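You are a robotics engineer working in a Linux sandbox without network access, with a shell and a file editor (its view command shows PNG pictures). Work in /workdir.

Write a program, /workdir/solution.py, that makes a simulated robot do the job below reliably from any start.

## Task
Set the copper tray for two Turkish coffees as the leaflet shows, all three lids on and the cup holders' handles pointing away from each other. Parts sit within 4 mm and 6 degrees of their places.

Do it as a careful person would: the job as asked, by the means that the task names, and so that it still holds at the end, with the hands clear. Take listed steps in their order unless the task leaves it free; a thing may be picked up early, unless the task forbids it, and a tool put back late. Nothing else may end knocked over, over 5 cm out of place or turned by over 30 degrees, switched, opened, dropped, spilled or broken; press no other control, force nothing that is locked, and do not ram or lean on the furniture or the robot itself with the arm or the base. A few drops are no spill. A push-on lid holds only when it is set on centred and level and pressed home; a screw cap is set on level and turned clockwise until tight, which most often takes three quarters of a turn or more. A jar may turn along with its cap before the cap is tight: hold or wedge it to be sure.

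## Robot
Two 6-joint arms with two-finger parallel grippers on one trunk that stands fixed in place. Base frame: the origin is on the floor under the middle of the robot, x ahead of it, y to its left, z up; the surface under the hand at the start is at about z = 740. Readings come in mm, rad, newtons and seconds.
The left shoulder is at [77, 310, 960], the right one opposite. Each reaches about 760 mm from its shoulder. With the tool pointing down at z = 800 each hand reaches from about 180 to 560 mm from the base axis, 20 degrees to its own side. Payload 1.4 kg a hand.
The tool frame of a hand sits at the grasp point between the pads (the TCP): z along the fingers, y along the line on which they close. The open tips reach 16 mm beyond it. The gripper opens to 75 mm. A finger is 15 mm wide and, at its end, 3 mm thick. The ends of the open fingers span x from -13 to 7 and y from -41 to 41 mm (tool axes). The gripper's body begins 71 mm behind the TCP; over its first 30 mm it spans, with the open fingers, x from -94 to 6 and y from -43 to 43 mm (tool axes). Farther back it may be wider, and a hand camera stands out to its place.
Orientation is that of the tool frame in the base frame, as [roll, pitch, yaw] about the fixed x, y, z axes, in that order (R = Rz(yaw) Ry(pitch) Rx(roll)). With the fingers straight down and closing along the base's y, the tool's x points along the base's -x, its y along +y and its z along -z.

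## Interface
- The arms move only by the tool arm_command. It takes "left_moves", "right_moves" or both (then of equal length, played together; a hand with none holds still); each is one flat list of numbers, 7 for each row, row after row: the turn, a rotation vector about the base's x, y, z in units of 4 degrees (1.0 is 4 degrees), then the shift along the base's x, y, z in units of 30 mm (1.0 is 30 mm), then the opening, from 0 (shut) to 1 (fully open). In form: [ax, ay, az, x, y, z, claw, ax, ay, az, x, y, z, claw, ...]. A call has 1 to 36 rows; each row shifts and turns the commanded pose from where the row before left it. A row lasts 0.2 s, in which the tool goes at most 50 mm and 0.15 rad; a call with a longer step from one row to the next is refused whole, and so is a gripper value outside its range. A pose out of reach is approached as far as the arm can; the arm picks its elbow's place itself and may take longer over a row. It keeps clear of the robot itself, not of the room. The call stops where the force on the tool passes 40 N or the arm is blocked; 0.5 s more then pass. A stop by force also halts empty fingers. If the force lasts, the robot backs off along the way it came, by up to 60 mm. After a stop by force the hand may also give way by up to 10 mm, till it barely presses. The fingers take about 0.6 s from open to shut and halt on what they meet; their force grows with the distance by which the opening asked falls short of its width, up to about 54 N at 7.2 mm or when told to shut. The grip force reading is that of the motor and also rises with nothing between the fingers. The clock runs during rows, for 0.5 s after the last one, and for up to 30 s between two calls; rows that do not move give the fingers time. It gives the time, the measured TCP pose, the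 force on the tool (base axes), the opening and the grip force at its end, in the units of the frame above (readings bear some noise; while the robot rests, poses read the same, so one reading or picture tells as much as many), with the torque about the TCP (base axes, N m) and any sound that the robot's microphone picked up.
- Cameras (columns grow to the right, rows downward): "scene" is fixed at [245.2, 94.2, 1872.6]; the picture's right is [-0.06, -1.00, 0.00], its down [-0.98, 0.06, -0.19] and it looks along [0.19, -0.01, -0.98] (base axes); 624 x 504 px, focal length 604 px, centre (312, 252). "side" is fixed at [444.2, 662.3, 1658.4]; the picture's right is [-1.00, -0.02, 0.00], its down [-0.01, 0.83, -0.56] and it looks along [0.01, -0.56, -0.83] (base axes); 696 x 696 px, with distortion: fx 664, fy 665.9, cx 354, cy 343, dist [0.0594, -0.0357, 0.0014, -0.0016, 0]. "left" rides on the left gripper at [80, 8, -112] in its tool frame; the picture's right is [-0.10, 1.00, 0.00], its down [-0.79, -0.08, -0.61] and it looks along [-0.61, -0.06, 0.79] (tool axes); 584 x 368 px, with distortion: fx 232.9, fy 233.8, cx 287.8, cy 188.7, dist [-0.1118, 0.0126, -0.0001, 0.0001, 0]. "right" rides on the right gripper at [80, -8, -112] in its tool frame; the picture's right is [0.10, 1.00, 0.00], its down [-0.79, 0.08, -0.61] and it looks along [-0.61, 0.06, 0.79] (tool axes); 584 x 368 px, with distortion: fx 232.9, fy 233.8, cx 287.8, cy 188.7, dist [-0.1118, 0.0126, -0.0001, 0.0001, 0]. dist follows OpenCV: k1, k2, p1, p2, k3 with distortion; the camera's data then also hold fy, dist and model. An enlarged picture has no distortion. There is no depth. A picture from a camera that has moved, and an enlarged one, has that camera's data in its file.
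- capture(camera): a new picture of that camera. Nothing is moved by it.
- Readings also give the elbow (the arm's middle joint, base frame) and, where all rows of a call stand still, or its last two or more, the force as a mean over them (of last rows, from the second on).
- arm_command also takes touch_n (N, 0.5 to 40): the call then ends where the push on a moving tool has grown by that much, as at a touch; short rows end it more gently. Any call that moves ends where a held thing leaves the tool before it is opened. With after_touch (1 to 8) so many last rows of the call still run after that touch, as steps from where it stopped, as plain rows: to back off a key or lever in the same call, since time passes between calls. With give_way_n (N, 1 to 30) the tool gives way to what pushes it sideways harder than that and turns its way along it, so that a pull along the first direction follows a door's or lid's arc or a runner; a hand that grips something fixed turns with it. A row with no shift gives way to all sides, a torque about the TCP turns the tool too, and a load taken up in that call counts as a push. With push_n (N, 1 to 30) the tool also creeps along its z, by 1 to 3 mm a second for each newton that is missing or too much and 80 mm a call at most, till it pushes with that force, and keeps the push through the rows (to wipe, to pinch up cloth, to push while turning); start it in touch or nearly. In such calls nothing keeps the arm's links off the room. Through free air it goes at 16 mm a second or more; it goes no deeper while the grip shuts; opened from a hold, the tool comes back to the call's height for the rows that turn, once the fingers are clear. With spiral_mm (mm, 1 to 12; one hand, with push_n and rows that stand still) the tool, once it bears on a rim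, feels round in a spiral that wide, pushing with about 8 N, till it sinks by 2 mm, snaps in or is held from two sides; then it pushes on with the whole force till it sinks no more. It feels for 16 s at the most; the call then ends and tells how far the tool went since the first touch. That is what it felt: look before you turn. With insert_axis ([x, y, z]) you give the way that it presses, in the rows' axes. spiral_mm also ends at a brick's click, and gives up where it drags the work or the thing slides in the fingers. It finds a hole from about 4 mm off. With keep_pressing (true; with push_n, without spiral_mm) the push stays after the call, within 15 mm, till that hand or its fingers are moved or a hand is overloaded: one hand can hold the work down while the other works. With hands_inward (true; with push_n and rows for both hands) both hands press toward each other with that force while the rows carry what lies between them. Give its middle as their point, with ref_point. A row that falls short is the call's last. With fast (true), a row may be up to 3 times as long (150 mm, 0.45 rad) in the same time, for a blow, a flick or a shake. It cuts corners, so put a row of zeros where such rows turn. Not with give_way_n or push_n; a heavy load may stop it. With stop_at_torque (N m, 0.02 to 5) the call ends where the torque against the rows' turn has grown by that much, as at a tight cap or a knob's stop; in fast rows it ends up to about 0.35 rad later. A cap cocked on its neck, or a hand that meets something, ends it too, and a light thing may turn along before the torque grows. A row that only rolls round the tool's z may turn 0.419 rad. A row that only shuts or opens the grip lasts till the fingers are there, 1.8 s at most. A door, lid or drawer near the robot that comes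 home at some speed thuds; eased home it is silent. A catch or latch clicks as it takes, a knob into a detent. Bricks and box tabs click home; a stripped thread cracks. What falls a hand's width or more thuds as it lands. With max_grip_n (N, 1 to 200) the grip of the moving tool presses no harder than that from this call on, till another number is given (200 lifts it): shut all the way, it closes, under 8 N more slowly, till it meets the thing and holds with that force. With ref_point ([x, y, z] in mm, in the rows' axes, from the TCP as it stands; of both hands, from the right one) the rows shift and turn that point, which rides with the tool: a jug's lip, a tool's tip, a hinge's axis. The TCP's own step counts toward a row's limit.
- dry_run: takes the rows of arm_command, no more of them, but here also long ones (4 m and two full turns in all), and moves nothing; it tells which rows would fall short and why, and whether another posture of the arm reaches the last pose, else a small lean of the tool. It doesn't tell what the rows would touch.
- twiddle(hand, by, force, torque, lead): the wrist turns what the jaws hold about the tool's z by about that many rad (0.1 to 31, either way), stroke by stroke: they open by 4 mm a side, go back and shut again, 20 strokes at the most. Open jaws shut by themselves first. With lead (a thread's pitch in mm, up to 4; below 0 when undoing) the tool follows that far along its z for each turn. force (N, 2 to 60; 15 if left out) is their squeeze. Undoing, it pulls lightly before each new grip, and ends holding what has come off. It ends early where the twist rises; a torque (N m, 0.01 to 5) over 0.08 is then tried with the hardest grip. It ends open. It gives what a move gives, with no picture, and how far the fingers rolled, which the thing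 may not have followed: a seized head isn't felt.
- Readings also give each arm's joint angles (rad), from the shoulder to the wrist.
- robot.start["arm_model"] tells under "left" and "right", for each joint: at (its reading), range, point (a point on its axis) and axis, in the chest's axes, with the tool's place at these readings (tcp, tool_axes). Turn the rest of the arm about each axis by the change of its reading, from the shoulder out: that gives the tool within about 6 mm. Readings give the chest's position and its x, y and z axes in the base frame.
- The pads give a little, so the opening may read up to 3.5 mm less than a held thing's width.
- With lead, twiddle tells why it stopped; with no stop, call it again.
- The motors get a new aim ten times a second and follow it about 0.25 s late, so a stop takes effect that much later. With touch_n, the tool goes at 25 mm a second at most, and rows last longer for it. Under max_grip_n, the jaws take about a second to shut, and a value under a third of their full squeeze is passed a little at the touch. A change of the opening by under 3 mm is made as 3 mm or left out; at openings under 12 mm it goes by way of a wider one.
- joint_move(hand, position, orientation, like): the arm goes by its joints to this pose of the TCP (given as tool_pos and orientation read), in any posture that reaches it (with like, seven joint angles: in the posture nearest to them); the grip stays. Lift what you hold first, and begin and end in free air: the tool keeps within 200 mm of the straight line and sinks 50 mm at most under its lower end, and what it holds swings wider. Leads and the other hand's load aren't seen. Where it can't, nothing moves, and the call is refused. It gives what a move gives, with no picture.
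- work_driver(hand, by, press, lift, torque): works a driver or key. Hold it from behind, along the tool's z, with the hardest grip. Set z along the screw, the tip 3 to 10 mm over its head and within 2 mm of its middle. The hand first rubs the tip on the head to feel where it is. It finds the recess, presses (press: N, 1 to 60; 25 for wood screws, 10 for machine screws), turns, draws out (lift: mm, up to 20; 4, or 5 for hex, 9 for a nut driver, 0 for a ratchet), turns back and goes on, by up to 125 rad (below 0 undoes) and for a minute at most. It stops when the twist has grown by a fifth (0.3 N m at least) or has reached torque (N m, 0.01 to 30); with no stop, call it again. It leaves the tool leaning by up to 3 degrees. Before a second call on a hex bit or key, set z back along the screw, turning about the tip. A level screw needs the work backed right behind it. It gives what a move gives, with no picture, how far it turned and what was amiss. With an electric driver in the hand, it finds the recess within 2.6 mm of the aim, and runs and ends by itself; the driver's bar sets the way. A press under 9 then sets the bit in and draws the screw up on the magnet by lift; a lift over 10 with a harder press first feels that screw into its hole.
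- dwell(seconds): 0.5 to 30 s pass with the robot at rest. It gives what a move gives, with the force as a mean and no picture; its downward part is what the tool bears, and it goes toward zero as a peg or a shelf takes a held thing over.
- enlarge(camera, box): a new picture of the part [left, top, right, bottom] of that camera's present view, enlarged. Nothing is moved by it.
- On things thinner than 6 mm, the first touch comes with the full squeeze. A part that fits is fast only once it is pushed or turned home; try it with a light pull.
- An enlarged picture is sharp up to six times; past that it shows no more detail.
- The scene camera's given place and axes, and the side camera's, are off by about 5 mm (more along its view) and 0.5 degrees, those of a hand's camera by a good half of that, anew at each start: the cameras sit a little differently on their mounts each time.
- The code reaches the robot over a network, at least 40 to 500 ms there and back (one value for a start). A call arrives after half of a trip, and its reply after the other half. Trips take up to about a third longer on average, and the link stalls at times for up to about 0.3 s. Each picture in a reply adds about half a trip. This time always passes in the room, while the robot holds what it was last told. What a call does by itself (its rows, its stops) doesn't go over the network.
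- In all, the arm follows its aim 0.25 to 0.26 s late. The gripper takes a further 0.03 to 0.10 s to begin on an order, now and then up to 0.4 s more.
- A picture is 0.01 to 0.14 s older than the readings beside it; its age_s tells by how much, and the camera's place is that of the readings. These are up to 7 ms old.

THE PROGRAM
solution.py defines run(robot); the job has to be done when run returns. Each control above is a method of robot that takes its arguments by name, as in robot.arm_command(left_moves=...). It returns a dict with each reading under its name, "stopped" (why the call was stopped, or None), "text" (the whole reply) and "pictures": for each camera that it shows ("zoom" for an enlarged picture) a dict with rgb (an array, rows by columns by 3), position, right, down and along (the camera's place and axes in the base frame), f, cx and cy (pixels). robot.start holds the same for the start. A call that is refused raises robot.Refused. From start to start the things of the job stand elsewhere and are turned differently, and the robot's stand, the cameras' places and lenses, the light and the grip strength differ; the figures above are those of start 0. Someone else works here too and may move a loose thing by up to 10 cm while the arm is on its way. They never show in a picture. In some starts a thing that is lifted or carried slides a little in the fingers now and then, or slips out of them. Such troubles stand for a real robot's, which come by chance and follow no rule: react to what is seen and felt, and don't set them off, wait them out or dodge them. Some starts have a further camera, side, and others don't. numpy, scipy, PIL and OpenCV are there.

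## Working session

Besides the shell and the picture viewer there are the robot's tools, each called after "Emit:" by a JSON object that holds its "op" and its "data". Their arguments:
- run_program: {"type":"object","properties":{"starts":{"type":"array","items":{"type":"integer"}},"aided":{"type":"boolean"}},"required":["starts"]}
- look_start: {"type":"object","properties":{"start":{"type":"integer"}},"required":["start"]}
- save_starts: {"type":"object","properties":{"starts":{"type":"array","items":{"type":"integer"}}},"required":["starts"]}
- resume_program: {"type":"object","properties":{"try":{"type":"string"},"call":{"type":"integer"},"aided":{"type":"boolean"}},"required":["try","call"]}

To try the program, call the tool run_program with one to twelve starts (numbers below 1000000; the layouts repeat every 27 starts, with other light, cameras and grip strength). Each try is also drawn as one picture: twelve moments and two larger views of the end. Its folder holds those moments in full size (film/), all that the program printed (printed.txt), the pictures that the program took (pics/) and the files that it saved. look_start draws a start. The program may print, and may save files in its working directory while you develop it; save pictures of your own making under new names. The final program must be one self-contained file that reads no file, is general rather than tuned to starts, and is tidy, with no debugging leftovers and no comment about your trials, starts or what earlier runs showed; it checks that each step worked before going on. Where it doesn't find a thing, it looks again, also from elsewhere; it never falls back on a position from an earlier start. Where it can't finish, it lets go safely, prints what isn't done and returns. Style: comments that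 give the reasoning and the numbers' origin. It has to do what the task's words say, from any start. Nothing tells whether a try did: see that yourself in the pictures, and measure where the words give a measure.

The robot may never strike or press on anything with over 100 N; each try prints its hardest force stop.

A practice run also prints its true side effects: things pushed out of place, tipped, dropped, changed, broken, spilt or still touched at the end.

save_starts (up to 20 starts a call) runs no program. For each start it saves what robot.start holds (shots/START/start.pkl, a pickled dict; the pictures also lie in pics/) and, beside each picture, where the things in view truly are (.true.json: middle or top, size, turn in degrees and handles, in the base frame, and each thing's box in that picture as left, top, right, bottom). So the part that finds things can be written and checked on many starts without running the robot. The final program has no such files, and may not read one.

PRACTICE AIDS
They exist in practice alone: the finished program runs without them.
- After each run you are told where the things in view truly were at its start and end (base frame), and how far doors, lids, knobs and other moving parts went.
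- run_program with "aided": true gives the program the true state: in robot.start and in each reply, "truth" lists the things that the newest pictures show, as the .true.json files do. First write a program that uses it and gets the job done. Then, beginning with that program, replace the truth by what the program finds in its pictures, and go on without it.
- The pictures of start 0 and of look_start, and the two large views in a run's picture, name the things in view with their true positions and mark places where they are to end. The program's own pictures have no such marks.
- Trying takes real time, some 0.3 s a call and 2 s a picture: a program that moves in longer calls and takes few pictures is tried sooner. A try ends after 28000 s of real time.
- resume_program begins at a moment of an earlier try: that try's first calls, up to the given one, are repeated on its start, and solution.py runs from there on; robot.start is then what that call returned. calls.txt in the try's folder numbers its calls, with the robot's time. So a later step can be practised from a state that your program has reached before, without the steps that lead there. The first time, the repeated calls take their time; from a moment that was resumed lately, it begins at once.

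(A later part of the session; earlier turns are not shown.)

```bash
cd /workdir; sed -n 260,470p parts/p7_job.py; cat dev/hooks.py dev/build.py
```

```text
            raise Trouble(f'no {shape.name} is found')
        for relays in (False, True):
            moves = {(part, seat): first_move(self.table, self.arms, part, seat.pose, relays)
                     for part in parts for seat in seats}
            pairs = min((list(zip(parts, order)) for order in (seats, seats[::-1])),
                        key=lambda pairs: sum(min(moves[pair].cost, 99) for pair in pairs))
            part, seat = min(pairs, key=lambda pair: moves[pair].cost)
            if moves[part, seat].cost < RELAY + 2:
                break
        if self.topmost(part) is not part:
            return self.aside(part), None
        if np.isfinite(moves[part, seat].cost):
            return moves[part, seat], seat
        for other in sorted(self.loose_parts, key=lambda other: np.linalg.norm(other.middle - part.middle))[1:]:
            if np.linalg.norm(other.middle - part.middle) < 130:
                return self.aside(other), None
        raise Trouble(f'no grasp takes the {shape.name} to its place')

    def topmost(self, part):
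        """The highest of the parts that stand in or on this one, or itself."""
        return max((other for other in self.loose_parts
                    if np.linalg.norm((other.middle - part.middle)[:2]) < part.shape.radius - 5),
                   key=lambda other: other.middle[2])

    def aside(self, part):
        move = first_move(self.table, self.arms, self.topmost(part), None)
        if not np.isfinite(move.cost):
            raise Trouble(f'a {move.part.shape.name} is in the way and cannot be moved')
        return move

    # -------------------------------------------------------------- taking and setting down

    def take(self, move):
        arm, part, hold = move.arm, move.part, HOLDS[move.part.shape]

        def over(distance):
            pose = part.pose * move.stance.open * move.grip
            return pose.shifted(distance * away(part.shape, pose.R))

        def find(level):
            if not self.look(arm, part.middle, {part: unsure(part, level)}) or part.score < FOUND or self.stale:
                part.doubted = True
                raise Trouble(f'the {part.shape.name} or a thing near it is not where it was')
        arm.opening, arm.busy_with = hold.opening, part.shape
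        self.travel(arm, over(HOVER))
        find(4)
        arm.line(over(20), 12)
        find(2)
        arm.line(over(0), 7)
        find(1.5)
        for _ in range(4):
            miss = over(0).p - arm.tool.p
            if np.linalg.norm(miss[:2]) > 1.2:
                arm.trim(arm.tool.p, miss, np.zeros(3))
            elif abs(miss[2]) > 1.5:
                arm.line(arm.tool.shifted(miss), 4)
        grip, held_at = arm.tool.inverse() * part.pose, part.pose * move.stance.shut * move.grip
        arm.fingers(0, max_grip_n=GRIP_FORCE)
        if not max(hold.width - 4.5, 1.2) < arm.gap < hold.width + 3:      # the pads give by up to 3.5 mm
            raise Trouble(f'the fingers closed to {arm.gap:.0f} mm on the {part.shape.name}')
        if part.shape is SAUCER:                           # the pinch turns its wall between the pads
            grip = Pose(move.grip.inverse().p + [grip.p[0] - (move.stance.open * move.grip).inverse().p[0], 0, 0],
                        move.grip.R.T)
        grip.p[1] = move.grip.inverse().p[1]               # the fingers draw it to their middle
        arm.held, arm.grip, part.flat = part, grip, False
        arm.line(held_at.shifted((15 + hold.entry) * UP), 8)
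        self.look(arm, part.middle, {part: spread_of(2.5, 2.5, 5, 5)})
        if part.score < FOUND:
            raise Trouble(f'the {part.shape.name} does not sit in the fingers as it should')

    def stance_for(self, arm, place):
        """The best stance for letting the load go at that place, and its cost."""
        part = arm.held
        stances = TURNS[:1] if part.shape is HOLDER else stances_of(part.shape)
        costs = grasp_costs(self.table, arm, part, place, [arm.grip.inverse()], HOLDS[part.shape].release, stances)[0]
        return costs.min(), stances[costs.argmin()]

    def put(self, arm, seat, relay=None):
        """Sets the load on its seat, or down on the table at the relay pose."""
        part, hold = arm.held, HOLDS[arm.held.shape]
        cost, stance = self.stance_for(arm, relay or seat.pose)
        if not np.isfinite(cost):
            raise Trouble(f'the {part.shape.name} cannot be set down as it is held')
        axes = ((relay or seat.pose) * stance.shut).R @ arm.grip.R.T

        def place():
            return (relay or seat.pose) * stance.shut

        def over(height):
            """The tool's pose that has the load so high over its place.  A round part may have any turn."""
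            goal, R = place(), axes @ arm.grip.R
            if part.shape is not HOLDER:
                goal = Pose(goal.p, swing(R[:, 2], goal.axis) @ R)
            return goal.shifted(height * UP) * arm.grip.inverse()

        def off():
            miss = place().p - part.pose.p
            return np.linalg.norm(miss[:2]), -miss[2], math.degrees(np.linalg.norm(turn_of(over(0).R @ arm.tool.R.T)))

        def look(base=0.2):
            targets = {} if relay else {seat.base: spread_of(base, 0.01, 0.01, 0.01)}
            seen = self.look(arm, (part.pose.p + place().p) / 2 + 10 * UP, targets)
            if not relay and (not seen or part.score < 0.35):
                raise Trouble(f'the {part.shape.name} or its place is not seen')
        self.travel(arm, over(hold.entry + 30))
        look(base=1.5)
        for _ in range(4):
            arm.line(over(hold.entry), 8)
            for _ in range(3):
                look()
                aside, above, askew = off()
                if relay and aside < 4 or aside < 1 and askew < 1.5:
                    break
                if above < hold.entry - 3:
                    arm.line(over(hold.entry), 8)
                for _ in range(3):
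                    if off()[0] > 0.7 or off()[2] > 1:
                        arm.trim(part.pose.p, place().p - part.pose.p, turn_of(over(0).R @ arm.tool.R.T))
            # The aim lies 3 mm too deep, which the soft arm turns into a push of a newton or two.
            arm.line(arm.tool.shifted(place().p - part.pose.p - 3 * UP), 5, learn=False)
            look()
            aside, above, askew = off()
            if above < 3 if relay else aside < 2.2 and above < 1.5 and askew < 3:
                break
        else:
            if above > 5 and not relay:
                raise Trouble(f'the {part.shape.name} does not go down into its place')
        self.let_go(arm, stance)
        self.look(arm, part.middle, {part: spread_of(2, 1.5, 3, 3)})
        settled = part.score > 0.35 and part.tilt < 2.7 and abs(part.pose.p[2] - (relay or seat.pose).p[2]) < 2.5
        if settled:
            part.flat, part.pose = True, part.shape.resting(part.middle, (relay or seat.pose).p[2], part.pose.yaw)
        arm.line(arm.tool.shifted(25 * away(part.shape, arm.tool.R)), 12)
        arm.busy_with = None
        if not self.look(arm, part.middle, {part: unsure(part, 1.5)}) or part.score < 0.35:
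            part.doubted = True
            raise Trouble(f'the {part.shape.name} is not where it was set down')
        if not relay:
            aside, twist = seat.errors(part)
            if settled and aside < 6 and twist < 4:
                seat.part, self.mishaps = part, []

    @staticmethod
    def let_go(arm, stance):
        """Opens the fingers and draws them back.  A saucer's rim rides down on the lower finger."""
        part, grip, arm.held = arm.held, arm.grip, None
        arm.fingers(HOLDS[part.shape].release)
        if stance.slant:
            part.pose = part.pose * stance.shut.inverse()
            arm.line(part.pose * stance.open * grip.inverse(), 4, learn=False)
        arm.line(arm.tool.shifted(20 * away(part.shape, arm.tool.R)), 7, learn=False)

    # -------------------------------------------------------------- the whole of it

    def free_hands(self):
        """After a mishap: sets down what is still held, and draws the hands back."""
        for arm in self.arms:
            if arm.held:
                arm.fingers(0)
                if arm.gap > 1.2:
                    arm.line(arm.tool.shifted(10 * UP), 8, learn=False)
                    places = [pose * stance.open for pose in relay_poses(self.table, arm.held)
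                              for stance in (TURNS[::3] if arm.held.shape is HOLDER else TURNS[:1])]
                    self.put(arm, None, min(places, key=lambda pose: self.stance_for(arm, pose)[0]
                                            + np.linalg.norm(pose.p - arm.tool.p) / 200))
                else:                                      # it has slipped out, and may lie anywhere
                    self.table.parts.remove(arm.held)
                    arm.held, arm.busy_with = None, None
            if arm.busy_with:
                arm.fingers(HOLDS[arm.busy_with].release)
                arm.line(arm.tool.shifted(40 * away(arm.busy_with, arm.tool.R)), 10, learn=False)
                arm.busy_with = None

    def open_seats(self):
        """The empty seats of the first step that isn't done."""
        return next((seats for step in self.steps if (seats := [seat for seat in step if not seat.part])), [])

    def work(self):
        """Goes on till a last look from above finds every part on its seat."""
        while self.moves < MOVES:
            if self.stale or not self.open_seats():
                self.survey()
                if not self.open_seats():
                    return
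            move, seat = self.choose(self.open_seats())
            if not move.arm.aligned:
                self.align(move.arm)
                continue
            self.moves += 1
            self.take(move)
            self.put(move.arm, seat, move.relay)


def run(robot):
    job = Job(robot)
    for _ in range(TRIES):
        try:
            job.free_hands()
            job.work()
            break
        except (Trouble, robot.Refused) as trouble:
            print('Trouble:', trouble)
            job.stale = True
            job.mishaps.append(str(trouble))
            if len(job.mishaps) > 6:
                break
            if len(job.mishaps) % 3 == 0:          # the arms' idea of their own places may be at fault
                for arm in job.arms:
                    arm.forget()
    undone = [seat.shape.name for seat in job.seats if not seat.part]
    print('Not done: ' + ', '.join(undone) if undone or not job.seats else 'Done: the tray is set.')


# ---- dev hooks
import time, pickle, traceback, os
np.set_printoptions(precision=1,suppress=True,linewidth=170)
def _draw(view,things,screens=(),step=3.0):
    im=view.rgb.copy()
    for t in things:
        rows=t.edges(view.pose.p,step,screens)
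        if not len(rows): continue
        uv,n,sc,_=view.across(rows); uv=uv+n*(rows[:,10]*sc*(rows[:,9]==PLAIN))[:,None]
        for (u,v),kind,ok in zip(uv,rows[:,9],view.shows(rows[:,:3])):
            if ok: cv2.circle(im,(int((u-.5)*16),int((v-.5)*16)),14,[(0,255,0),(0,0,255),(255,0,255)][int(kind)],-1,cv2.LINE_AA,4)
    return im
_N=[0]; _last={}; _calls=[0]
_fit=fit
def fit(views,things,freedoms,*a,**k):
    _fit(views,things,freedoms,*a,**k); _last.update(views=views,things=things,freedoms=freedoms,screens=a[1] if len(a)>1 else ())
    if len(views)==2:
        _N[0]+=1; os.makedirs('dbg',exist_ok=True)
        im=np.hstack([cv2.resize(_draw(v,things,a[1]),(584,368)) for v in views]); cv2.imwrite(f'dbg/{_N[0]:03d}.jpg',im[...,::-1],[1,88])
        e=freedoms[0]
        print(f'   L{_N[0]} c{_calls[0]} eye',e.moved[:3],np.degrees(e.moved[3:]),'|',' '.join(f'{f.members[0].shape.name}{f.moved[:3]}{np.degrees(f.moved[3:])}' for f in freedoms[1:] if len(f.members)==1 and f.members[0] in _last.get('focus',())),'|',' '.join(f'{t.shape.name}:{t.score:.2f}/{t.seen}' for t in things if t.seen))
def _wrap(cls,name,before=None,after=None):
    f=getattr(cls,name)
    def g(self,*a,**k):
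        if before: before(self,*a,**k)
        r=f(self,*a,**k)
        if after: after(self,r,*a,**k)
        return r
    setattr(cls,name,g)
_wrap(Job,'look',lambda s,arm,point,targets,*a,**k:_last.update(focus=list(targets)+[arm.held]))
_wrap(Job,'survey',None,lambda s,r:print(f'SURVEY c{_calls[0]} t{time.time()-_T0:.0f} tray',s.table.tray.pose.p,f'{math.degrees(s.table.tray.pose.yaw):.0f}','; '.join(f'{p.shape.name}{p.middle.round().astype(int).tolist()} {p.score:.2f}/{p.gold:.2f}'+(f' T{p.tilt:.0f}' if p.tilt>1 else '') for p in s.table.parts),'MISSING',[m.name for m in s.table.missing()]))
_wrap(Job,'choose',None,lambda s,r,seats:print(f'CHOOSE c{_calls[0]} t{time.time()-_T0:.0f}',r[0].part.shape.name,r[0].part.middle,r[0].arm.name,f'cost {r[0].cost:.1f} lean {degrees_between((r[0].part.pose*r[0].stance.open*r[0].grip).axis,-UP):.0f}',r[1] and r[1].ring,r[0].relay and (r[0].relay.p,r[0].relay.axis)))
_wrap(Arm,'fingers',None,lambda s,r,o,**k:print('   fingers',o,'gap',s.gap))
_wrap(Arm,'calibrate',lambda s:_last.update(m=s.mount),lambda s,r:print('   mount',r,s.mount.p-_last['m'].p))
_wrap(Arm,'line',None,lambda s,r,goal,*a,**k:print('   line miss',s.tool.p-goal.p,'sag',s.sag*1e3) if VERBOSE else None)
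def _placed(s,r,arm,seat,relay=None):
    p=_last['load']; g=relay or seat.pose
    print(f'PUT c{_calls[0]}',p.shape.name,'relay' if relay else 'ok' if seat.part else 'REJECT',p.pose.p-g.p,f'tilt {p.tilt:.1f} score {p.score:.2f} yaw {math.degrees(wrap(p.pose.yaw-g.yaw)) if p.shape is HOLDER else 0:.1f}')
_wrap(Job,'put',lambda s,arm,*a:_last.update(load=arm.held),_placed)
_wrap(Job,'recheck',None,lambda s,r,c:print('   recheck',' '.join(f'{t.part.shape.name}:{t.part.score:.2f}/{t.part.seen}/{t.errors(t.part)[0]:.1f}' for t in s.seats if t.part)))
_wrap(Arm,'trim',None,lambda s,r,p,shift,angle:print('   trim',shift,np.degrees(angle)))
VERBOSE=False; LIMIT_S=2000; TRIES=6
_TN={SAUCER:'metal saucer',HOLDER:'cup holder',CUP:'porcelain cup',CUP_LID:'small cup lid',GLASS:'small water glass',BOWL:'footed sweet bowl',BOWL_LID:'large sweet lid',TRAY:'copper coffee tray'}
def _true(thing):
    c=[t for t in _last.get('truth',[]) if t['name']==_TN[thing.shape]]
    if not c: return None,None
    t=min(c,key=lambda t:np.linalg.norm(t['centre']-thing.middle)); p=np.array(t['centre'],float)
    if thing.shape is HOLDER: p-=9.5*about_z(math.radians(t['yaw']))[:,0]
    return p,t
def _cmp(s,r,arm,point,targets,*a,**k):
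    tp,tt=_true(s.table.tray)
    if tp is None or not s.table.on_tray(point): return
    out=[]
    for th in {*targets,arm.held}-{None,s.table.tray}:
        p,t=_true(th)
        if p is None: continue
        e=s.table.tray.pose.into(th.middle); tr=Pose([*tp[:2],740],about_z(math.radians(tt['yaw']))).into(p)
        ring=min(TRAY.rings.values(),key=lambda r:np.hypot(*(e[:2]-r[:2])))
        out.append(f"{th.shape.name} est{e-[*ring[:2],0]} T{th.tilt:.1f} true{tr-[*ring[:2],0]} T{t['tilt']}")
    print('      =',' ; '.join(out),'tray',tp[:2],tt['yaw'],'view',s.table.tray.pose.R.T@unit(point-(arm.tool*arm.mount).p))
_wrap(Job,'look',None,_cmp)
def _chk(s,r,arm,seat,relay=None):
    if seat and seat.part and seat.shape is SAUCER and 'truth' in _last:
        s.park(arm); wide=View(s.robot.start['pictures']['scene']); v=enlarged(s.robot,'scene',wide,s.table.tray.middle,170); tray=Thing(TRAY,s.table.tray.pose); p=Thing(SAUCER,seat.part.pose)
        fit([v],[tray],[loose(tray,3,.01,.01,1)],[6,4,2.5,1.5],s.riders); fit([v],[p],[loose(p,3,.01,.01,1)],[5,3,1.5],[])
        print('SCENE saucer',tray.pose.into(p.pose.p)[:2]-TRAY.rings[seat.ring][:2],tray.score,p.score)
_wrap(Job,'put',None,_chk)

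class _Robot:
    def __init__(s,r): s._r=r; s.start=r.start; s.Refused=r.Refused
    def __getattr__(s,n):
        f=getattr(s._r,n)
        def g(**k):
            _calls[0]+=1
            if time.time()-_T0>LIMIT_S: print('! dev time limit'); raise SystemError
            r=f(**k)
            if r.get('truth') and n in('capture',): _last['truth']=r['truth']
            return r
        return g
_run=run
def run(robot):
    global _T0; _T0=time.time()
    try: _run(_Robot(robot))
    except Trouble: traceback.print_exc(file=__import__('sys').stdout)
    print('real time',time.time()-_T0)
import glob,sys
def source(upto=None):
    return ''.join(open(f).read() for f in sorted(glob.glob('/workdir/parts/p*.py')) if upto is None or f.split('/')[-1]<upto)
if __name__=='__main__':
    s=source()
    if 'dev' in sys.argv:
        s+=open('/workdir/dev/hooks.py').read()+'''
_run2=run
def run(robot):
    import contextlib
    with open('log.txt','w',buffering=1) as f, contextlib.redirect_stdout(f):
        try: _run2(robot)
        except Exception: traceback.print_exc(file=f)
    print(''.join(l[:200] for l in open('log.txt') if l.startswith(('!','real','Trouble','Done','Not done')) or 'Error' in l or 'Trouble:' in l))
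'''
    open('/workdir/solution.py','w').write(s); print(len(s.splitlines()),'lines')
```

```bash
cd /workdir; cut -c1-230 runs/025_start2/log.txt | head -230
```

```text
SURVEY c23 t67 tray [467.9 103.9 740. ] -173 saucer[413, -191, 755] 0.91/0.92 T1; cup[523, -185, 771] 0.91/0.91; saucer[461, 317, 756] 0.69/0.64; cup[554, 307, 771] 0.80/0.73; bowl lid[601, -199, 776] 0.81/0.63; cup lid[577, 462, 
CHOOSE c23 t67 bowl [629.7 338.  770.4] left cost 1.0 lean 30 bowl None
   mount True [ 5.7  1.6 -5.5]
   L1 c27 eye [3.2 5.8 1.3] [-0.8 -0.3 -0.4] |  | tray:0.68/321 saucer:0.74/132 cup:0.71/93
      =  tray [465.  99.] -173.0 view [-0.4  0.3 -0.8]
   L2 c30 eye [-0.9 -1.4 -0.5] [ 0.4  0.1 -0.2] |  | tray:0.76/330 cup:0.76/12 bowl:0.64/28
      =  tray [465.  99.] -173.0 view [-0.   0.6 -0.8]
CHOOSE c30 t79 bowl [629.7 338.  770.4] left cost 1.0 lean 30 bowl None
   L3 c33 eye [ 1.   0.3 -2. ] [-0.3  0.2 -0. ] | bowl[-0.6  0.3  0. ][-0.  -0.  -0.4] | tray:0.59/169 saucer:0.76/18 cup:0.81/92 bowl:0.80/121 glass:0.70/156
   L4 c36 eye [ 0.1  1.9 -0.4] [-0.1 -0.1  0.2] | bowl[ 0.1 -0.4 -0. ][-0.  -0.  -0.1] | tray:0.58/155 saucer:0.80/21 cup:0.80/92 bowl:0.81/125 glass:0.67/146
   L5 c39 eye [ 0.2  0.4 -0.2] [-0.1 -0.   0. ] | bowl[-0.2  0.3 -0. ][-0.  -0.  -0.1] | tray:0.58/140 saucer:0.78/16 cup:0.77/96 bowl:0.78/126 glass:0.71/129
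   trim [-1.3 -0.9 -1.6] [0. 0. 0.]
   trim [ 1.4 -0.4  1.2] [0. 0. 0.]
   fingers 0 gap 56.4
   L6 c45 eye [-0.2  0.1 -1.1] [-0.   0.  -0.1] | bowl[-1.1  0.6 -1.6][-0.9 -0.1  0. ] | tray:0.61/157 saucer:0.81/19 cup:0.80/91 glass:0.66/156 bowl:0.83/112
   L7 c48 eye [-0.3  2.6  0. ] [ 0.  -0.  -0.2] | tray[-0.  -1.1 -0. ][0.  0.  0.1] bowl[-0.2  0.1  0.1][ 0.1 -0.   0. ] | tray:0.77/199 bowl:0.79/112
      = bowl est[ 4.4 -3.8 61.3] T0.6 true[ 4.9 -3.9 61. ] T1 tray [465.  99.] -173.0 view [-0.6  0.4 -0.6]
   L8 c51 eye [ 0.1  0.2 -1.1] [0.1 0.1 0. ] | tray[ 0.  -0.3  0. ][-0. -0. -0.] bowl[-0.  0. -0.][-0.   0.1  0. ] | tray:0.74/194 bowl:0.81/113
      = bowl est[ 2.3 -1.2 32.8] T0.5 true[ 2.3 -0.5 33. ] T1 tray [465.  99.] -173.0 view [-0.7  0.4 -0.6]
   trim [ 2.6 -1.  -6.9] [-0.2 -0.5 -0.1]
   trim [ 1.6 -2.5 -5.8] [-0.1 -0.5 -0.3]
   trim [ 1.5 -0.8 -5.3] [-0.1 -0.3 -0.1]
   L9 c56 eye [-0.  -0.4  0.7] [ 0.  -0.1  0. ] | tray[ 0.   0.5 -0. ][-0.  0. -0.] bowl[-0.1 -0.   0. ][ 0. -0. -0.] | tray:0.71/195 bowl:0.82/113
      = bowl est[ 1.9 -0.7 31.1] T0.5 true[ 2.3 -0.5 31. ] T1 tray [465.  99.] -173.0 view [-0.7  0.4 -0.6]
   trim [ 2.1 -0.6 -5.2] [-0.3 -0.4 -0.1]
   L10 c59 eye [-0.2 -0.3  0.1] [ 0.1 -0.  -0.1] | tray[ 0.3  0.5 -0. ][-0.   0.   0.1] bowl[ 0.2 -0.  -0.1][-0.  -0.1  0. ] | tray:0.75/192 bowl:0.80/113
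      = bowl est[-0.1  0.9 31.8] T0.3 true[ 0.4  0.7 31. ] T1 tray [465.  99.] -173.0 view [-0.7  0.4 -0.6]
   trim [-0.3  0.9 -5.9] [ 0.2  0.2 -0.3]
   L11 c63 eye [ 0.  -0.1  0.2] [ 0. -0.  0.] | tray[-0.1  0.2 -0. ][ 0.  0. -0.] bowl[ 0.  -0.2  0.1][-0.1 -0.1 -0. ] | tray:0.72/194 bowl:0.80/112
      = bowl est[-1.   0.6 26.5] T0.6 true[-0.6  0.8 26. ] T0 tray [465.  99.] -173.0 view [-0.7  0.5 -0.6]
   fingers 70.5 gap 70.5
   L12 c67 eye [-0.1  0.3 -0.6] [ 0.1  0.1 -0. ] | bowl[ 0.4 -0.4 -0.3][-0.1 -0.6  0. ] | tray:0.75/211 bowl:0.76/121
      = bowl est[-1.3  0.9 26.2] T1.2 true[ 0.4  0.7 26. ] T0 tray [465.  99.] -173.0 view [-0.7  0.5 -0.6]
   L13 c70 eye [ 0.3  0.1 -0.3] [ 0.2 -0.1  0.1] | bowl[-0.3 -0.2  0. ][-0. -0. -0.] | tray:0.77/211 bowl:0.74/122
      = bowl est[-1.2  1.  25.9] T0.0 true[ 0.4  0.7 26. ] T0 tray [465.  99.] -173.0 view [-0.6  0.4 -0.7]
PUT c70 bowl ok [ 1.3 -0.9  0. ] tilt 0.0 score 0.74 yaw 0.0
CHOOSE c70 t138 bowl lid [ 600.8 -199.2  776. ] right cost 1.0 lean 30 bowl None
   mount True [2.6 0.4 3.6]
   L14 c75 eye [ 3.5  9.  -1.7] [ 1.1 -1.4 -0. ] |  | tray:0.65/238 saucer:0.71/132 cup:0.74/92 bowl:0.68/124
      =  tray [465.  99.] -173.0 view [-0.6 -0.5 -0.7]
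   L15 c78 eye [-1.4  1.8 -0.1] [-0.4 -0.2  0.1] |  | tray:0.76/259 bowl:0.66/103
      =  tray [465.  99.] -173.0 view [-0.2 -0.7 -0.7]
CHOOSE c78 t154 bowl lid [ 600.8 -199.2  776. ] right cost 0.9 lean 22 bowl None
   L16 c81 eye [-3.6 -1.9  0.4] [-0.2  0.1  0. ] | bowl lid[1.  0.7 0. ][-0. -0. -0.] | tray:0.55/196 cup:0.79/88 bowl lid:0.81/130 glass:0.70/156
   L17 c84 eye [ 0.4 -2.   0.6] [-0.1 -0.2 -0.1] | bowl lid[-0.2  0.8  0. ][-0. -0.  0.] | tray:0.53/183 cup:0.80/92 bowl lid:0.81/131 glass:0.73/155
   L18 c87 eye [-0.1 -0.5 -0.2] [-0.1  0.   0. ] | bowl lid[0.2 0.1 0. ][-0. -0.  0.] | tray:0.53/174 cup:0.80/91 bowl lid:0.83/136 glass:0.72/155
   trim [ 1.9 -0.3  4.6] [0. 0. 0.]
   trim [0.9 1.2 4.7] [0. 0. 0.]
   fingers 0 gap 10.9
   L19 c95 eye [-0.7 -0.3 -0.3] [ 0.2 -0.  -0.1] | bowl lid[-2.5 -1.7 -1.9][ 0.4 -0.5  0.1] | tray:0.56/187 cup:0.79/87 glass:0.72/155 bowl lid:0.87/102
Trouble: the bowl lid cannot be set down as it is held
   fingers 0 gap 10.9
   L20 c100 eye [-0.1 -0.5 -0.2] [-0.3  0.  -0.2] | bowl lid[-0.2 -0.2  0.2][ 0.3 -0.2 -0. ] | tray:0.67/213 saucer:0.79/85 cup:0.79/96 bowl:0.62/103 bowl lid:0.84/103
   L21 c103 eye [ 0.2 -0.5  0.3] [ 0.   0.  -0.1] | bowl lid[ 0.2 -0.2 -0.2][ 0.1  0.1 -0. ] | tray:0.71/187 saucer:0.78/95 cup:0.70/95 bowl:0.57/81 bowl lid:0.82/102
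   L22 c106 eye [ 0.1 -0.1 -0. ] [-0. -0.  0.] | bowl lid[0.  0.  0.1][-0.1  0.2  0. ] | tray:0.70/185 saucer:0.77/92 cup:0.71/96 bowl:0.56/70 bowl lid:0.82/101
   fingers 25.799999999999997 gap 26.0
   L23 c110 eye [-0.4 -0.2 -0.4] [-0.1 -0.1  0. ] | bowl lid[ 0.3  0.2 -0.7][ 0.  -1.3 -0. ] | tray:0.73/208 saucer:0.78/91 cup:0.74/95 bowl lid:0.76/128 bowl:0.58/59
   L24 c113 eye [-0.5 -0.3  0.2] [-0.1  0.  -0. ] | bowl lid[ 0.2  0.2 -0. ][-0. -0.  0.] | tray:0.73/216 saucer:0.78/81 cup:0.78/95 bowl lid:0.76/123 bowl:0.62/79
PUT c113 bowl lid relay [ 0.8  0.9 -0. ] tilt 0.0 score 0.76 yaw 0.0
   recheck bowl:0.69/108/0.8
SURVEY c135 t231 tray [467.9 104.  740. ] -173 saucer[413, -191, 756] 0.90/0.91; cup[523, -185, 771] 0.92/0.91; saucer[461, 317, 756] 0.69/0.64; cup[554, 307, 771] 0.79/0.72; bowl lid[400, -60, 768] 0.87/0.83; cup lid[577, 462, 76
CHOOSE c135 t232 bowl lid [400.1 -59.9 768. ] left cost 0.1 lean 8 bowl None
   L25 c138 eye [-0.5 -0.4 -0.7] [-0.  -0.3 -0. ] | bowl lid[0.1 0.5 0. ][-0.  0. -0.] | tray:0.77/91 saucer:0.76/83 cup:0.85/92 bowl lid:0.85/110 bowl:0.79/48
   L26 c141 eye [-1.2 -0.8 -0.7] [ 0.   0.  -0.1] | bowl lid[0.4 0.4 0. ][ 0.  0. -0.] | tray:0.82/64 saucer:0.79/76 cup:0.87/94 bowl lid:0.86/100
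   L27 c144 eye [0.3 0.5 0. ] [-0.  -0.1 -0. ] | bowl lid[-0.3 -0.5  0. ][ 0.  0. -0.] | tray:0.83/53 saucer:0.81/71 cup:0.88/89 bowl lid:0.86/100
   fingers 0 gap 10.9
   L28 c148 eye [ 0.1  0.1 -0.7] [0.  0.  0.1] | bowl lid[-0.3 -0.1  0.6][ 0.  -0.3  0. ] | tray:0.83/107 saucer:0.81/73 cup:0.87/94 bowl lid:0.86/73
   L29 c151 eye [-0.2 -1.3  0.1] [-0.1  0.  -0.1] | bowl[ 0.5 -0.8  0. ][ 0.  0. -0.] bowl lid[ 0.1 -0.3  0.3][0.2 0.2 0. ] | tray:0.72/274 bowl:0.78/38 bowl lid:0.80/74
      = bowl est[-1.1  0.4 25.9] T0.0 true[ 0.4  0.7 26. ] T0 ; bowl lid est[ -2.1  -0.2 105.6] T0.7 true[ -0.6   0.8 105. ] T1 tray [465.  99.] -173.0 view [-0.1 -0.3 -0.9]
   L30 c154 eye [-0.1  0.   0.6] [ 0.1 -0.1 -0. ] | bowl[0.  0.1 0. ][-0.  0.  0.] bowl lid[-0.  -0.   0.1][ 0. -0.  0.] | tray:0.73/266 bowl:0.72/39 bowl lid:0.81/73
      = bowl est[-1.2  0.3 25.9] T0.0 true[ 0.4  0.7 26. ] T0 ; bowl lid est[-0.9 -0.  79.5] T0.1 true[ 0.4  0.7 78. ] T0 tray [465.  99.] -173.0 view [-0.2 -0.3 -0.9]
   L31 c157 eye [-0.   0.   0.1] [-0.1 -0.1 -0. ] | bowl[ 0. -0. -0.][-0.  0. -0.] bowl lid[-0.2  0.2 -0.1][-0.  -0.3 -0. ] | tray:0.75/265 bowl:0.69/35 bowl lid:0.80/72
      = bowl est[-1.2  0.3 25.9] T0.0 true[ 0.4  0.7 26. ] T0 ; bowl lid est[-0.9 -0.2 71.1] T0.5 true[ 0.4  0.7 70. ] T0 tray [465.  99.] -173.0 view [-0.2 -0.3 -0.9]
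   fingers 25.799999999999997 gap 26.0
   L32 c161 eye [ 0.  -0.1 -0.8] [0.  0.1 0. ] | bowl lid[ 0.1 -0.3  0.1][0.2 0.2 0. ] | tray:0.71/265 bowl lid:0.83/102 bowl:0.72/13
      = bowl lid est[-1.   0.3 71.2] T0.2 true[ 0.4  0.7 70. ] T0 tray [465.  99.] -173.0 view [-0.2 -0.3 -0.9]
   L33 c164 eye [ 0.1 -0.5 -0.1] [ 0.1  0.1 -0. ] | bowl lid[0.  0.2 0. ][ 0.  0. -0.] | tray:0.72/275 bowl lid:0.83/108 bowl:0.60/8
      = bowl lid est[-1.1  0.6 70.7] T0.0 true[ 0.4  0.7 70. ] T0 tray [465.  99.] -173.0 view [-0.1 -0.3 -1. ]
PUT c164 bowl lid ok [-0.  -0.2 -0. ] tilt 0.0 score 0.83 yaw 0.0
CHOOSE c164 t278 glass [ 627.  -285.2  784.5] right cost 1.0 lean 30 glass+ None
   L34 c168 eye [-0.1  0.2  0.3] [ 0.1  0.1 -0. ] | glass[ 0.8  0.2 -0. ][-0.  -0.  -0.1] | cup lid:0.71/66 glass:0.67/156
   L35 c171 eye [0.3 1.1 0.4] [ 0.1  0.  -0. ] | glass[ 0.1 -0.9 -0. ][ 0. -0. -0.] | cup lid:0.71/75 glass:0.66/155
   L36 c174 eye [ 0.1  0.3 -0.3] [ 0.1 -0.  -0. ] | glass[ 0.2 -0.1 -0. ][-0. -0. -0.] | cup lid:0.70/80 glass:0.65/155
   trim [-0.9 -1.4 -2.5] [0. 0. 0.]
   fingers 0 gap 43.7
   L37 c181 eye [-0.2 -0.2 -1.1] [ 0.  -0.1  0. ] | glass[-2.5  0.5 -3.6][-0.7  0.5 -0. ] | cup lid:0.71/78 glass:0.68/131
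   L38 c184 eye [-0.2  0.2 -1.3] [0.  0.2 0.1] | glass[ 0.  -0.  -0.1][-0.3  0.1 -0. ] | tray:0.73/231 bowl lid:0.77/114 bowl:0.73/82 glass:0.71/131
      = glass est[ 1.6  0.6 75.9] T0.4 true[ 2.7  0.6 76. ] T0 tray [465.  99.] -173.0 view [-0.6  0.4 -0.7]
   L39 c187 eye [ 0.1 -0.1 -0.1] [ 0.1  0.1 -0.1] | glass[-0.2  0.2  0.1][ 0.2 -0.  -0. ] | tray:0.69/240 bowl lid:0.82/44 bowl:0.78/87 glass:0.71/131
      = glass est[ 0.7  0.5 46.1] T0.2 true[ 1.7  0.7 46. ] T0 tray [465.  99.] -173.0 view [-0.6  0.4 -0.7]
   L40 c190 eye [-0.1  0.2  0.2] [0.  0.  0.1] | glass[-0.3  0.1  0.1][0.1 0.1 0. ] | tray:0.69/245 bowl lid:0.80/38 bowl:0.78/88 glass:0.73/130
      = glass est[-0.2 -0.9 40.4] T0.3 true[ 0.5 -1.1 40. ] T0 tray [465.  99.] -173.0 view [-0.6  0.4 -0.6]
   fingers 57.6 gap 57.7
   L41 c194 eye [ 0.  -0.3 -1. ] [-0.1  0.1 -0. ] | glass[-0.   0.2 -0.1][ 0.6  0.1 -0. ] | tray:0.71/237 bowl lid:0.80/56 glass:0.69/156 bowl:0.77/87
      = glass est[-0.2 -0.9 40.3] T0.8 true[ 0.5 -1.1 40. ] T0 tray [465.  99.] -173.0 view [-0.6  0.5 -0.6]
   L42 c197 eye [-0.1  0.2 -0.2] [-0. -0.  0.] | glass[ 0.2 -0.2  0. ][ 0. -0. -0.] | tray:0.72/234 bowl lid:0.77/92 glass:0.67/156 bowl:0.75/80
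      = glass est[-0.3 -0.6 40. ] T0.0 true[ 0.5 -1.1 40. ] T0 tray [465.  99.] -173.0 view [-0.6  0.4 -0.7]
PUT c197 glass ok [ 0.2  0.7 -0. ] tilt 0.0 score 0.67 yaw 0.0
CHOOSE c197 t333 glass [681.9 417.1 781.2] left cost 2.2 lean 45 glass- None
   L43 c201 eye [ 0.5  0.4 -0.3] [0. 0. 0.] | glass[-1.6 -2.8  2.7][ 0.2 -0.3 -0. ] | cup:0.80/27 glass:0.69/156
   L44 c204 eye [-0.1  0.  -0. ] [0. 0. 0.] | glass[ 0.1 -0.   0. ][ 0.  -0.1 -0. ] | glass:0.64/151
   L45 c207 eye [-0.1  0.1 -0. ] [ 0. -0.  0.] | glass[ 0.1 -0.1  0.1][-0.3  0.2  0. ] | glass:0.60/143
   fingers 0 gap 42.9
   L46 c211 eye [0. 0. 0.] [0. 0. 0.] | glass[-2.2 -0.5  0.7][0.2 1.  0.1] | glass:0.62/119
   L47 c214 eye [-0.4  0.8 -1.6] [ 0.   0.1 -0.3] | glass[-0.2  0.3  0. ][-0.5 -0.2 -0. ] | tray:0.77/88 bowl lid:0.81/98 bowl:0.46/5 glass:0.68/112
      = glass est[ 4.9 -2.7 69.9] T0.7 true[ 7.1 -3.  70. ] T1 tray [465.  99.] -173.0 view [-0.7  0.5 -0.5]
   L48 c217 eye [ 0.1 -0.1  0.5] [-0. -0.  0.] | glass[-0.7  0.1  0.2][0.2 0.1 0. ] | tray:0.70/98 bowl lid:0.85/104 bowl:0.56/28 glass:0.72/97
      = glass est[ 2.6 -1.7 46.4] T0.8 true[ 4.2 -1.6 46. ] T1 tray [465.  99.] -173.0 view [-0.7  0.5 -0.4]
   trim [ 3.1 -1.8 -6.4] [-0.7 -0.4  0.2]
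   L49 c220 eye [-0.3 -0.4 -0.2] [ 0.1 -0.  -0.1] | glass[-0.3  0.1  0. ][-0.2 -0.1 -0. ] | tray:0.71/93 bowl lid:0.84/103 bowl:0.55/27 glass:0.70/96
      = glass est[ 1.6  0.8 47.9] T0.3 true[ 2.5  0.6 48. ] T0 tray [465.  99.] -173.0 view [-0.7  0.5 -0.4]
   trim [ 1.5  1.2 -7.9] [0.3 0.  0. ]
   trim [ 1.1  0.  -7.6] [0.2 0.1 0.1]
   trim [ 0.3 -2.2 -7.6] [ 0.1  0.1 -0.1]
   L50 c225 eye [0.2 0.3 0.2] [0.  0.  0.1] | glass[ 0.4  0.1 -0.1][-0.1  0.2 -0.1] | tray:0.71/95 bowl lid:0.84/102 bowl:0.48/27 glass:0.69/99
      = glass est[-0.5 -2.1 47.4] T0.3 true[ 1.1 -2.2 48. ] T0 tray [465.  99.] -173.0 view [-0.7  0.5 -0.4]
   trim [-0.2 -2.  -7.4] [ 0.2 -0.1 -0. ]
   trim [ 0.2 -1.1 -7.5] [ 0.2 -0.1 -0. ]
   trim [ 0.2 -1.1 -7.4] [ 0.2 -0.1 -0. ]
   L51 c231 eye [0.2 0.3 0.2] [-0.1  0.   0. ] | glass[-0.5  0.2  0.1][-0.  -0.1  0. ] | tray:0.65/101 bowl lid:0.84/100 bowl:0.64/34 glass:0.73/96
      = glass est[-1.  -1.1 40.1] T0.5 true[ 0.4 -0.1 40. ] T1 tray [465.  99.] -173.0 view [-0.8  0.5 -0.4]
   fingers 57.6 gap 58.0
   L52 c235 eye [-0.3  0.2 -0.6] [ 0. -0. -0.] | glass[ 0.2 -0.4  0. ][0.3 0.2 0. ] | tray:0.72/87 bowl lid:0.82/94 bowl:0.41/11 glass:0.81/128
      = glass est[-1.  -0.7 40.1] T0.2 true[ 0.4 -0.1 40. ] T0 tray [465.  99.] -173.0 view [-0.8  0.5 -0.4]
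   L53 c238 eye [-0.1 -0.  -0.4] [-0. -0. -0.] | glass[ 0.2 -0.  -0. ][ 0. -0. -0.] | tray:0.64/76 bowl lid:0.77/92 glass:0.71/139
      = glass est[-1.2 -0.6 40. ] T0.0 true[ 0.4 -0.1 40. ] T0 tray [465.  99.] -173.0 view [-0.7  0.5 -0.5]
PUT c238 glass ok [ 1.1  0.7 -0. ] tilt 0.0 score 0.71 yaw 0.0
CHOOSE c238 t401 saucer [460.9 316.9 755.8] right cost 4.3 lean 53 saucer- None
   L54 c243 eye [ 0.1 -0.6 -4.2] [-0.7 -0.1  0.1] | saucer[ 0.2 -0.2  0. ][-0.   0.   1.4] | tray:0.82/56 saucer:0.76/124 cup:0.73/67 cup lid:0.73/125 holder:0.67/206
   L55 c246 eye [-1.8  1.1 -1.2] [ 0.1 -0.   0.2] | saucer[ 0.7 -0.7  0. ][0.  0.  0.3] | tray:0.76/27 saucer:0.72/125 cup:0.70/54 cup lid:0.66/126 holder:0.64/200
   L56 c249 eye [-0.3  0.3 -1.2] [0.1 0.  0.1] | saucer[-0.3 -0.1  0. ][0.  0.  0.2] | tray:0.77/16 saucer:0.65/118 cup:0.72/56 cup lid:0.74/119 holder:0.63/194
   trim [ 0.9 -2.7 -1.7] [0. 0. 0.]
   trim [-0.7 -1.5 -2.1] [0. 0. 0.]
   trim [ 0.3 -1.6 -1.5] [0. 0. 0.]
   fingers 0 gap 2.6
   L57 c256 eye [-0.5  0.2 -1.7] [-0.4  0.2  0.2] | saucer[-0.9  0.5 -0.8][1.7 0.2 3.4] | tray:0.79/20 cup:0.76/57 cup lid:0.75/126 holder:0.65/204 saucer:0.75/113
   L58 c259 eye [-0.2  1.1 -0.3] [-0.   0.1  0.1] | saucer[ 0.3  0.1 -0.3][-0.4 -0.   0. ] | tray:0.74/161 bowl lid:0.74/110 glass:0.57/76 saucer:0.73/114
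      = saucer est[-2.7 -1.9 58.9] T15.1 true[-2.6 -1.8 58. ] T16 tray [465.  99.] -173.0 view [-0.6 -0.5 -0.6]
   L59 c262 eye [-0.5 -0.4 -0.3] [-0.1 -0.   0. ] | saucer[-0.4 -0.2  0.4][ 0.1 -0.1 -0.3] | tray:0.69/84 cup:0.63/19 bowl lid:0.72/113 glass:0.64/73 saucer:0.69/102
      = saucer est[-3.3  0.9 25.6] T15.0 true[-3.3  0.3 24. ] T16 tray [465.  99.] -173.0 view [-0.6 -0.6 -0.5]
   trim [-0.6  1.3 -8.1] [-0.2 -0.   0.1]
   trim [ 0.4  1.2 -6.1] [ 0.2 -0.1  0. ]
   L60 c266 eye [ 0.1 -0.7 -0.2] [ 0.  0. -0.] | saucer[-0.5 -0.1 -0.1][-0.  -0.4  0. ] | tray:0.73/82 cup:0.68/22 bowl lid:0.71/110 glass:0.66/71 saucer:0.76/90
      = saucer est[-2.7  0.6 22.8] T14.8 true[-3.3  0.3 22. ] T16 tray [465.  99.] -173.0 view [-0.6 -0.6 -0.5]
   trim [-0.   1.1 -5.3] [ 0.   0.2 -0.3]
   trim [ 0.5  0.6 -4.5] [ 0.1  0.1 -0.3]
   trim [-0.4  1.6 -4.5] [ 0.2  0.2 -0.3]
   L61 c271 eye [ 0.2 -0.7 -0.1] [ 0.  -0.1 -0. ] | saucer[-0.4 -0.2  0.2][-0.1 -0.1 -0.1] | tray:0.71/81 cup:0.65/22 bowl lid:0.70/112 glass:0.65/71 saucer:0.77/87
      = saucer est[-2.3  0.7 22.2] T14.8 true[-3.3  0.3 21. ] T16 tray [465.  99.] -173.0 view [-0.6 -0.6 -0.5]
   trim [ 0.3  1.3 -4.7] [ 0.2  0.3 -0.4]
   trim [-0.4  1.5 -4.2] [-0.   0.1 -0.4]
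   trim [ 0.8 -0.  -4. ] [-0.   0.1 -0.7]
   L62 c277 eye [-0.3 -0.2 -0.1] [-0.   0.   0.1] | saucer[-0.3 -0.1 -0.1][-0.1 -0.2  0. ] | tray:0.71/75 cup:0.68/23 bowl lid:0.71/98 glass:0.61/63 saucer:0.75/80
      = saucer est[-2.9 -1.9 20.7] T14.5 true[-3.6 -1.6 19. ] T16 tray [465.  99.] -173.0 view [-0.6 -0.6 -0.5]
   L63 c280 eye [-0.6  0.  -0.8] [-0.   0.1  0.1] | saucer[-0.2 -0.   0.2][0.  0.1 0. ] | tray:0.70/81 cup:0.67/21 bowl lid:0.71/100 glass:0.64/65 saucer:0.70/88
      = saucer est[-1.5 -1.2 22. ] T15.4 true[-2.6 -1.8 20. ] T17 tray [465.  99.] -173.0 view [-0.6 -0.5 -0.5]
   trim [ 1.5 -0.5 -4.5] [ 0.2 -0.4  0. ]
   trim [-0.9 -3.2 -9. ] [-0.5  0.   0.1]
   trim [-0.3 -1.9 -9.6] [-0.1  0.2  0.2]
   L64 c285 eye [-0.3 -0.  -0.1] [-0.  0. -0.] | saucer[0.3 0.  0.8][-0.1  0.9 -0.2] | tray:0.67/86 cup:0.61/16 bowl lid:0.72/98 glass:0.62/68 saucer:0.72/114
      = saucer est[-4.2 -1.4 27.1] T15.6 true[-5.6 -1.4 25. ] T16 tray [465.  99.] -173.0 view [-0.6 -0.5 -0.6]
   trim [-1.2 -1.1 -9.7] [-0.  -0.7  0.4]
   trim [ -0.1  -2.3 -10.7] [-0.  -0.5  0.5]
   trim [  0.2  -2.  -10.2] [ 0.1 -0.6  0.4]
   L65 c290 eye [ 0.5 -0.9  0. ] [-0.  0. -0.] | saucer[-0.1 -0.   0. ][-0. -0. -0.] | tray:0.66/87 cup:0.59/13 bowl lid:0.71/101 glass:0.63/72 saucer:0.70/114
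      = saucer est[-4.1 -0.4 27.9] T15.6 true[-5.4 -0.4 26. ] T16 tray [465.  99.] -173.0 view [-0.6 -0.5 -0.6]
   trim [ -1.2  -0.1 -10.5] [ 0.1 -0.5  0.5]
   L66 c294 eye [ 0.6 -0.6  0.2] [ 0.  -0.1 -0.1] | saucer[-0.6 -0.2 -0.1][-0.1 -0.6 -0.1] | tray:0.61/71 cup:0.63/11 bowl lid:0.70/95 glass:0.62/61 saucer:0.69/87
      = saucer est[-6.4 -2.6 22.6] T14.2 true[-7.8 -3.1 21. ] T15 tray [465.  99.] -173.0 view [-0.6 -0.5 -0.5]
   L67 c297 eye [-0.1 -0.3 -0.8] [-0. -0.  0.] | saucer[-0.1 -0.  -0.1][ 0.2 -0.4  0. ] | tray:0.65/77 cup:0.66/18 bowl lid:0.69/96 glass:0.62/62 saucer:0.75/82
      = saucer est[-3.8 -2.3 22.4] T14.2 true[-5.7 -2.4 20. ] T15 tray [465.  99.] -173.0 view [-0.6 -0.6 -0.5]
   trim [-0.9 -2.  -4.9] [-0.5  0.6 -0. ]
   trim [-0.5 -1.1 -5.9] [-0.2  0.7 -0.1]
   trim [-1.1  0.3 -5.6] [-0.1  0.7 -0. ]
   L68 c302 eye [-0.3 -0.1 -0. ] [0.  0.1 0. ] | saucer[-0.2 -0.1 -0.3][-0.1 -0.2  0.1] | tray:0.69/75 cup:0.69/21 bowl lid:0.72/98 glass:0.62/63 saucer:0.76/84
      = saucer est[-2.3 -2.1 22.2] T14.5 true[-3.7 -2.6 20. ] T16 tray [465.  99.] -173.0 view [-0.6 -0.6 -0.5]
   trim [ 0.6 -1.5 -4.7] [-0.1  0.5 -0.3]
   trim [-0.1  1.2 -3.2] [ 0.1  0.3 -0.3]
   L69 c306 eye [-0.7  0.3 -0.1] [-0.  -0.   0.1] | saucer[0.1 0.1 0.1][0.  0.2 0. ] | tray:0.73/75 cup:0.69/24 bowl lid:0.72/98 glass:0.59/63 saucer:0.71/78
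      = saucer est[-1.4 -1.8 20.6] T14.9 true[-3.7 -2.6 19. ] T16 tray [465.  99.] -173.0 view [-0.6 -0.6 -0.5]
   L70 c310 eye [-0.3  0.1  0.8] [ 0.1 -0.   0.1] | saucer[0.1 0.  0.2][-0.1  0.3 -0. ] | tray:0.67/75 cup:0.68/18 bowl lid:0.71/94 glass:0.63/63 saucer:0.73/90
      = saucer est[-4.4 -3.4 22.5] T14.8 true[-5.9 -4.4 20. ] T16 tray [465.  99.] -173.0 view [-0.6 -0.6 -0.5]
   L71 c313 eye [-0.4 -0.3 -0.8] [-0.1  0.1 -0. ] | saucer[-0.3 -0.1  0. ][ 0.1 -0.3 -0.1] | tray:0.73/81 cup:0.63/18 bowl lid:0.71/106 glass:0.66/71 saucer:0.77/91
      = saucer est[-2.8  0.9 22.8] T14.6 true[-4.3  0.5 20. ] T16 tray [465.  99.] -173.0 view [-0.6 -0.6 -0.5]
   trim [-0.2  1.4 -5.3] [-0.   0.4  0. ]
   trim [ 0.3  1.3 -5.3] [ 0.   0.2 -0.1]
   L72 c317 eye [-0.3 -0.2  0. ] [-0. -0.  0.] | saucer[ 0. -0.  0.][-0.1  0.1  0. ] | tray:0.72/80 cup:0.64/22 bowl lid:0.71/101 glass:0.64/69 saucer:0.74/94
      = saucer est[-2.5 -0.5 23.1] T15.0 true[-4.6 -1.5 21. ] T16 tray [465.  99.] -173.0 view [-0.6 -0.6 -0.5]
   L73 c320 eye [-0.  -0.1  0.6] [ 0.1 -0.   0. ] | saucer[0.3 0.1 0.3][-0.1  0.5  0. ] | tray:0.71/75 cup:0.62/19 bowl lid:0.72/97 glass:0.62/66 saucer:0.73/97
      = saucer est[-5.8 -3.7 22.4] T15.0 true[-7.9 -4.1 20. ] T16 tray [465.  99.] -173.0 view [-0.6 -0.6 -0.5]
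   fingers 18.0 gap 17.4
   L74 c325 eye [ 0.  -1.7 -0.6] [-0.1 -0.  -0.1] | saucer[ 2.8  2.3 -1.8][ 2.8 -3.8 -0.1] | tray:0.73/96 saucer:0.67/93 bowl lid:0.73/103 bowl:0.64/9 glass:0.62/60
      = saucer est[-7.7 -3.8 14.4] T5.0 true[-6.8 -3.3 14. ] T5 tray [465.  99.] -173.0 view [-0.7 -0.5 -0.6]
   L75 c328 eye [-0.3 -0.5 -0.2] [-0.  -0.  -0.1] | saucer[ 0.8  0.5 -1.1][ 1.2 -0.6  0. ] | tray:0.71/130 saucer:0.68/112 cup:0.67/13 bowl lid:0.75/105 glass:0.42/15 bowl:0.75/31 glass:0.61/63
      = saucer est[-8.4 -4.3 13.4] T6.2 true[-6.8 -3.3 14. ] T5 tray [465.  99.] -173.0 view [-0.7 -0.5 -0.6]
PUT c328 saucer REJECT [8.4 5.9 2.2] tilt 6.2 score 0.68 yaw 0.0
CHOOSE c328 t544 saucer [555.6 156.7 753.4] left cost 5.0 lean 49 saucer- None
   L76 c334 eye [-1.7 -0.4  1.3] [-0.1  0.2 -0. ] | saucer[ 0.8 -1.1  0.1][-2.9  0.1 -0.2] | tray:0.63/148 saucer:0.72/132 bowl lid:0.71/11 bowl:0.67/60 glass:0.63/154
      = saucer est[-8.4 -2.6 13.5] T4.5 true[-6.8 -3.3 14. ] T5 tray [465.  99.] -173.0 view [-0.5  0.7 -0.5]
   L77 c337 eye [-0.5 -1.2 -0.1] [ 0.  -0.1 -0.2] | saucer[ 0.3  1.1 -0.1][-0.1 -0.1 -0. ] | tray:0.64/105 saucer:0.75/126 bowl lid:0.22/1 bowl:0.65/31 glass:0.56/119
      = saucer est[-8.4 -2.7 13.4] T4.5 true[-6.8 -3.3 14. ] T5 tray [465.  99.] -173.0 view [-0.4  0.8 -0.5]
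   L78 c340 eye [0.1 0.6 0.3] [-0.1  0.   0.1] | saucer[-0.4 -0.5  0.5][-0.2 -0.1 -0. ] | tray:0.64/80 saucer:0.75/124 bowl:0.62/14 glass:0.46/98
      = saucer est[-7.9 -2.8 13.9] T4.5 true[-6.8 -3.3 14. ] T5 tray [465.  99.] -173.0 view [-0.4  0.8 -0.5]
   trim [-1.3 -0.3 -0.3] [0. 0. 0.]
   trim [-2.5  0.2 -0.8] [0. 0. 0.]
   trim [-2.1  0.1 -0.3] [0. 0. 0.]
   trim [-2.   0.1 -0.3] [0. 0. 0.]
   fingers 0 gap 3.1
   L79 c348 eye [-0.3  0.2 -0.3] [0.2 0.1 0. ] | saucer[-1.4  0.3  0.5][-0.8 -1.7 -0.4] | tray:0.66/141 bowl:0.49/3 glass:0.63/95 saucer:0.77/145
      = saucer est[-5.5 -1.6 41.8] T17.5 true[-4.6 -1.5 41. ] T18 tray [465.  99.] -173.0 view [-0.3  0.8 -0.5]
   L80 c351 eye [-0.1 -0.2  0.1] [0.  0.  0.1] | saucer[-0.2  0.1  0.1][0.1 0.1 0. ] | tray:0.65/184 glass:0.37/11 bowl:0.75/23 glass:0.64/95 saucer:0.75/144
      = saucer est[ 0.7 -0.  50.6] T16.2 true[ 1.6 -0.3 50. ] T17 tray [465.  99.] -173.0 view [-0.3  0.8 -0.5]
   L81 c354 eye [-0.3 -0.5  0. ] [ 0.  -0.  -0.1] | saucer[-0.2  0.1  0.1][ 0.1 -0.2  0.1] | tray:0.69/134 glass:0.57/106 saucer:0.74/145
      = saucer est[-3.4  2.1 25. ] T15.0 true[-3.1  2.3 24. ] T16 tray [465.  99.] -173.0 view [-0.3  0.8 -0.5]
   trim [-0.8  1.1 -7.5] [-0.   0.  -0.1]
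   L82 c357 eye [-0.  -0.3  0.4] [ 0.1 -0.1 -0. ] | saucer[-0.1 -0.   0.1][-0.   0.2 -0. ] | tray:0.67/134 glass:0.57/109 saucer:0.74/145
      = saucer est[-2.8  2.  22.7] T15.3 true[-2.1  2.2 22. ] T16 tray [465.  99.] -173.0 view [-0.3  0.8 -0.5]
   trim [-0.2  1.  -5.2] [-0.3 -0.2  0.1]
   L83 c360 eye [-0.1  0.1  0.2] [-0. -0.  0.] | saucer[ 0. -0.  0.][-0.   0.1 -0.1] | tray:0.67/135 glass:0.54/110 saucer:0.74/144
      = saucer est[-3.1  0.7 22.3] T15.4 true[-2.2  1.2 22. ] T16 tray [465.  99.] -173.0 view [-0.3  0.8 -0.5]
   L84 c363 eye [-0.  -0.1  0.1] [ 0. -0.  0.] | saucer[-0.1  0.1  0.1][-0.1 -0.4  0.3] | tray:0.67/123 glass:0.49/112 saucer:0.74/145
      = saucer est[-4.4  1.1 18.5] T14.4 true[-4.2  1.5 18. ] T15 tray [465.  99.] -173.0 view [-0.3  0.8 -0.5]
   fingers 18.0 gap 17.7
   L85 c368 eye [-0.1  0.2 -0.6] [0.  0.1 0. ] | saucer[-0.1 -0.5 -0.1][-1.1 -0.1 -0. ] | tray:0.66/97 saucer:0.74/123 bowl lid:0.51/4 bowl:0.56/32 glass:0.53/109
      = saucer est[-1.4  0.5 12.2] T1.1 true[-1.2  1.1 12. ] T0 tray [465.  99.] -173.0 view [-0.4  0.8 -0.5]
   L86 c371 eye [-0.   0.  -0.2] [-0.2  0.2 -0.1] | saucer[ 0.5 -0.7  0. ][-0. -0.  0.] | tray:0.68/117 saucer:0.60/133 bowl lid:0.75/15 bowl:0.58/36 glass:0.68/131
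      = saucer est[-2.2  2.3 11.3] T0.0 true[-1.2  1.1 12. ] T0 tray [465.  99.] -173.0 view [-0.4  0.8 -0.5]
PUT c371 saucer ok [ 2.5 -2.   0. ] tilt 0.0 score 0.60 yaw 0.0
SCENE saucer [-1.8  0.6] 0.6948014639503717 0.48408623594934497
CHOOSE c374 t628 saucer [ 412.8 -191.3  755.9] right cost 5.2 lean 55 saucer+ None
```

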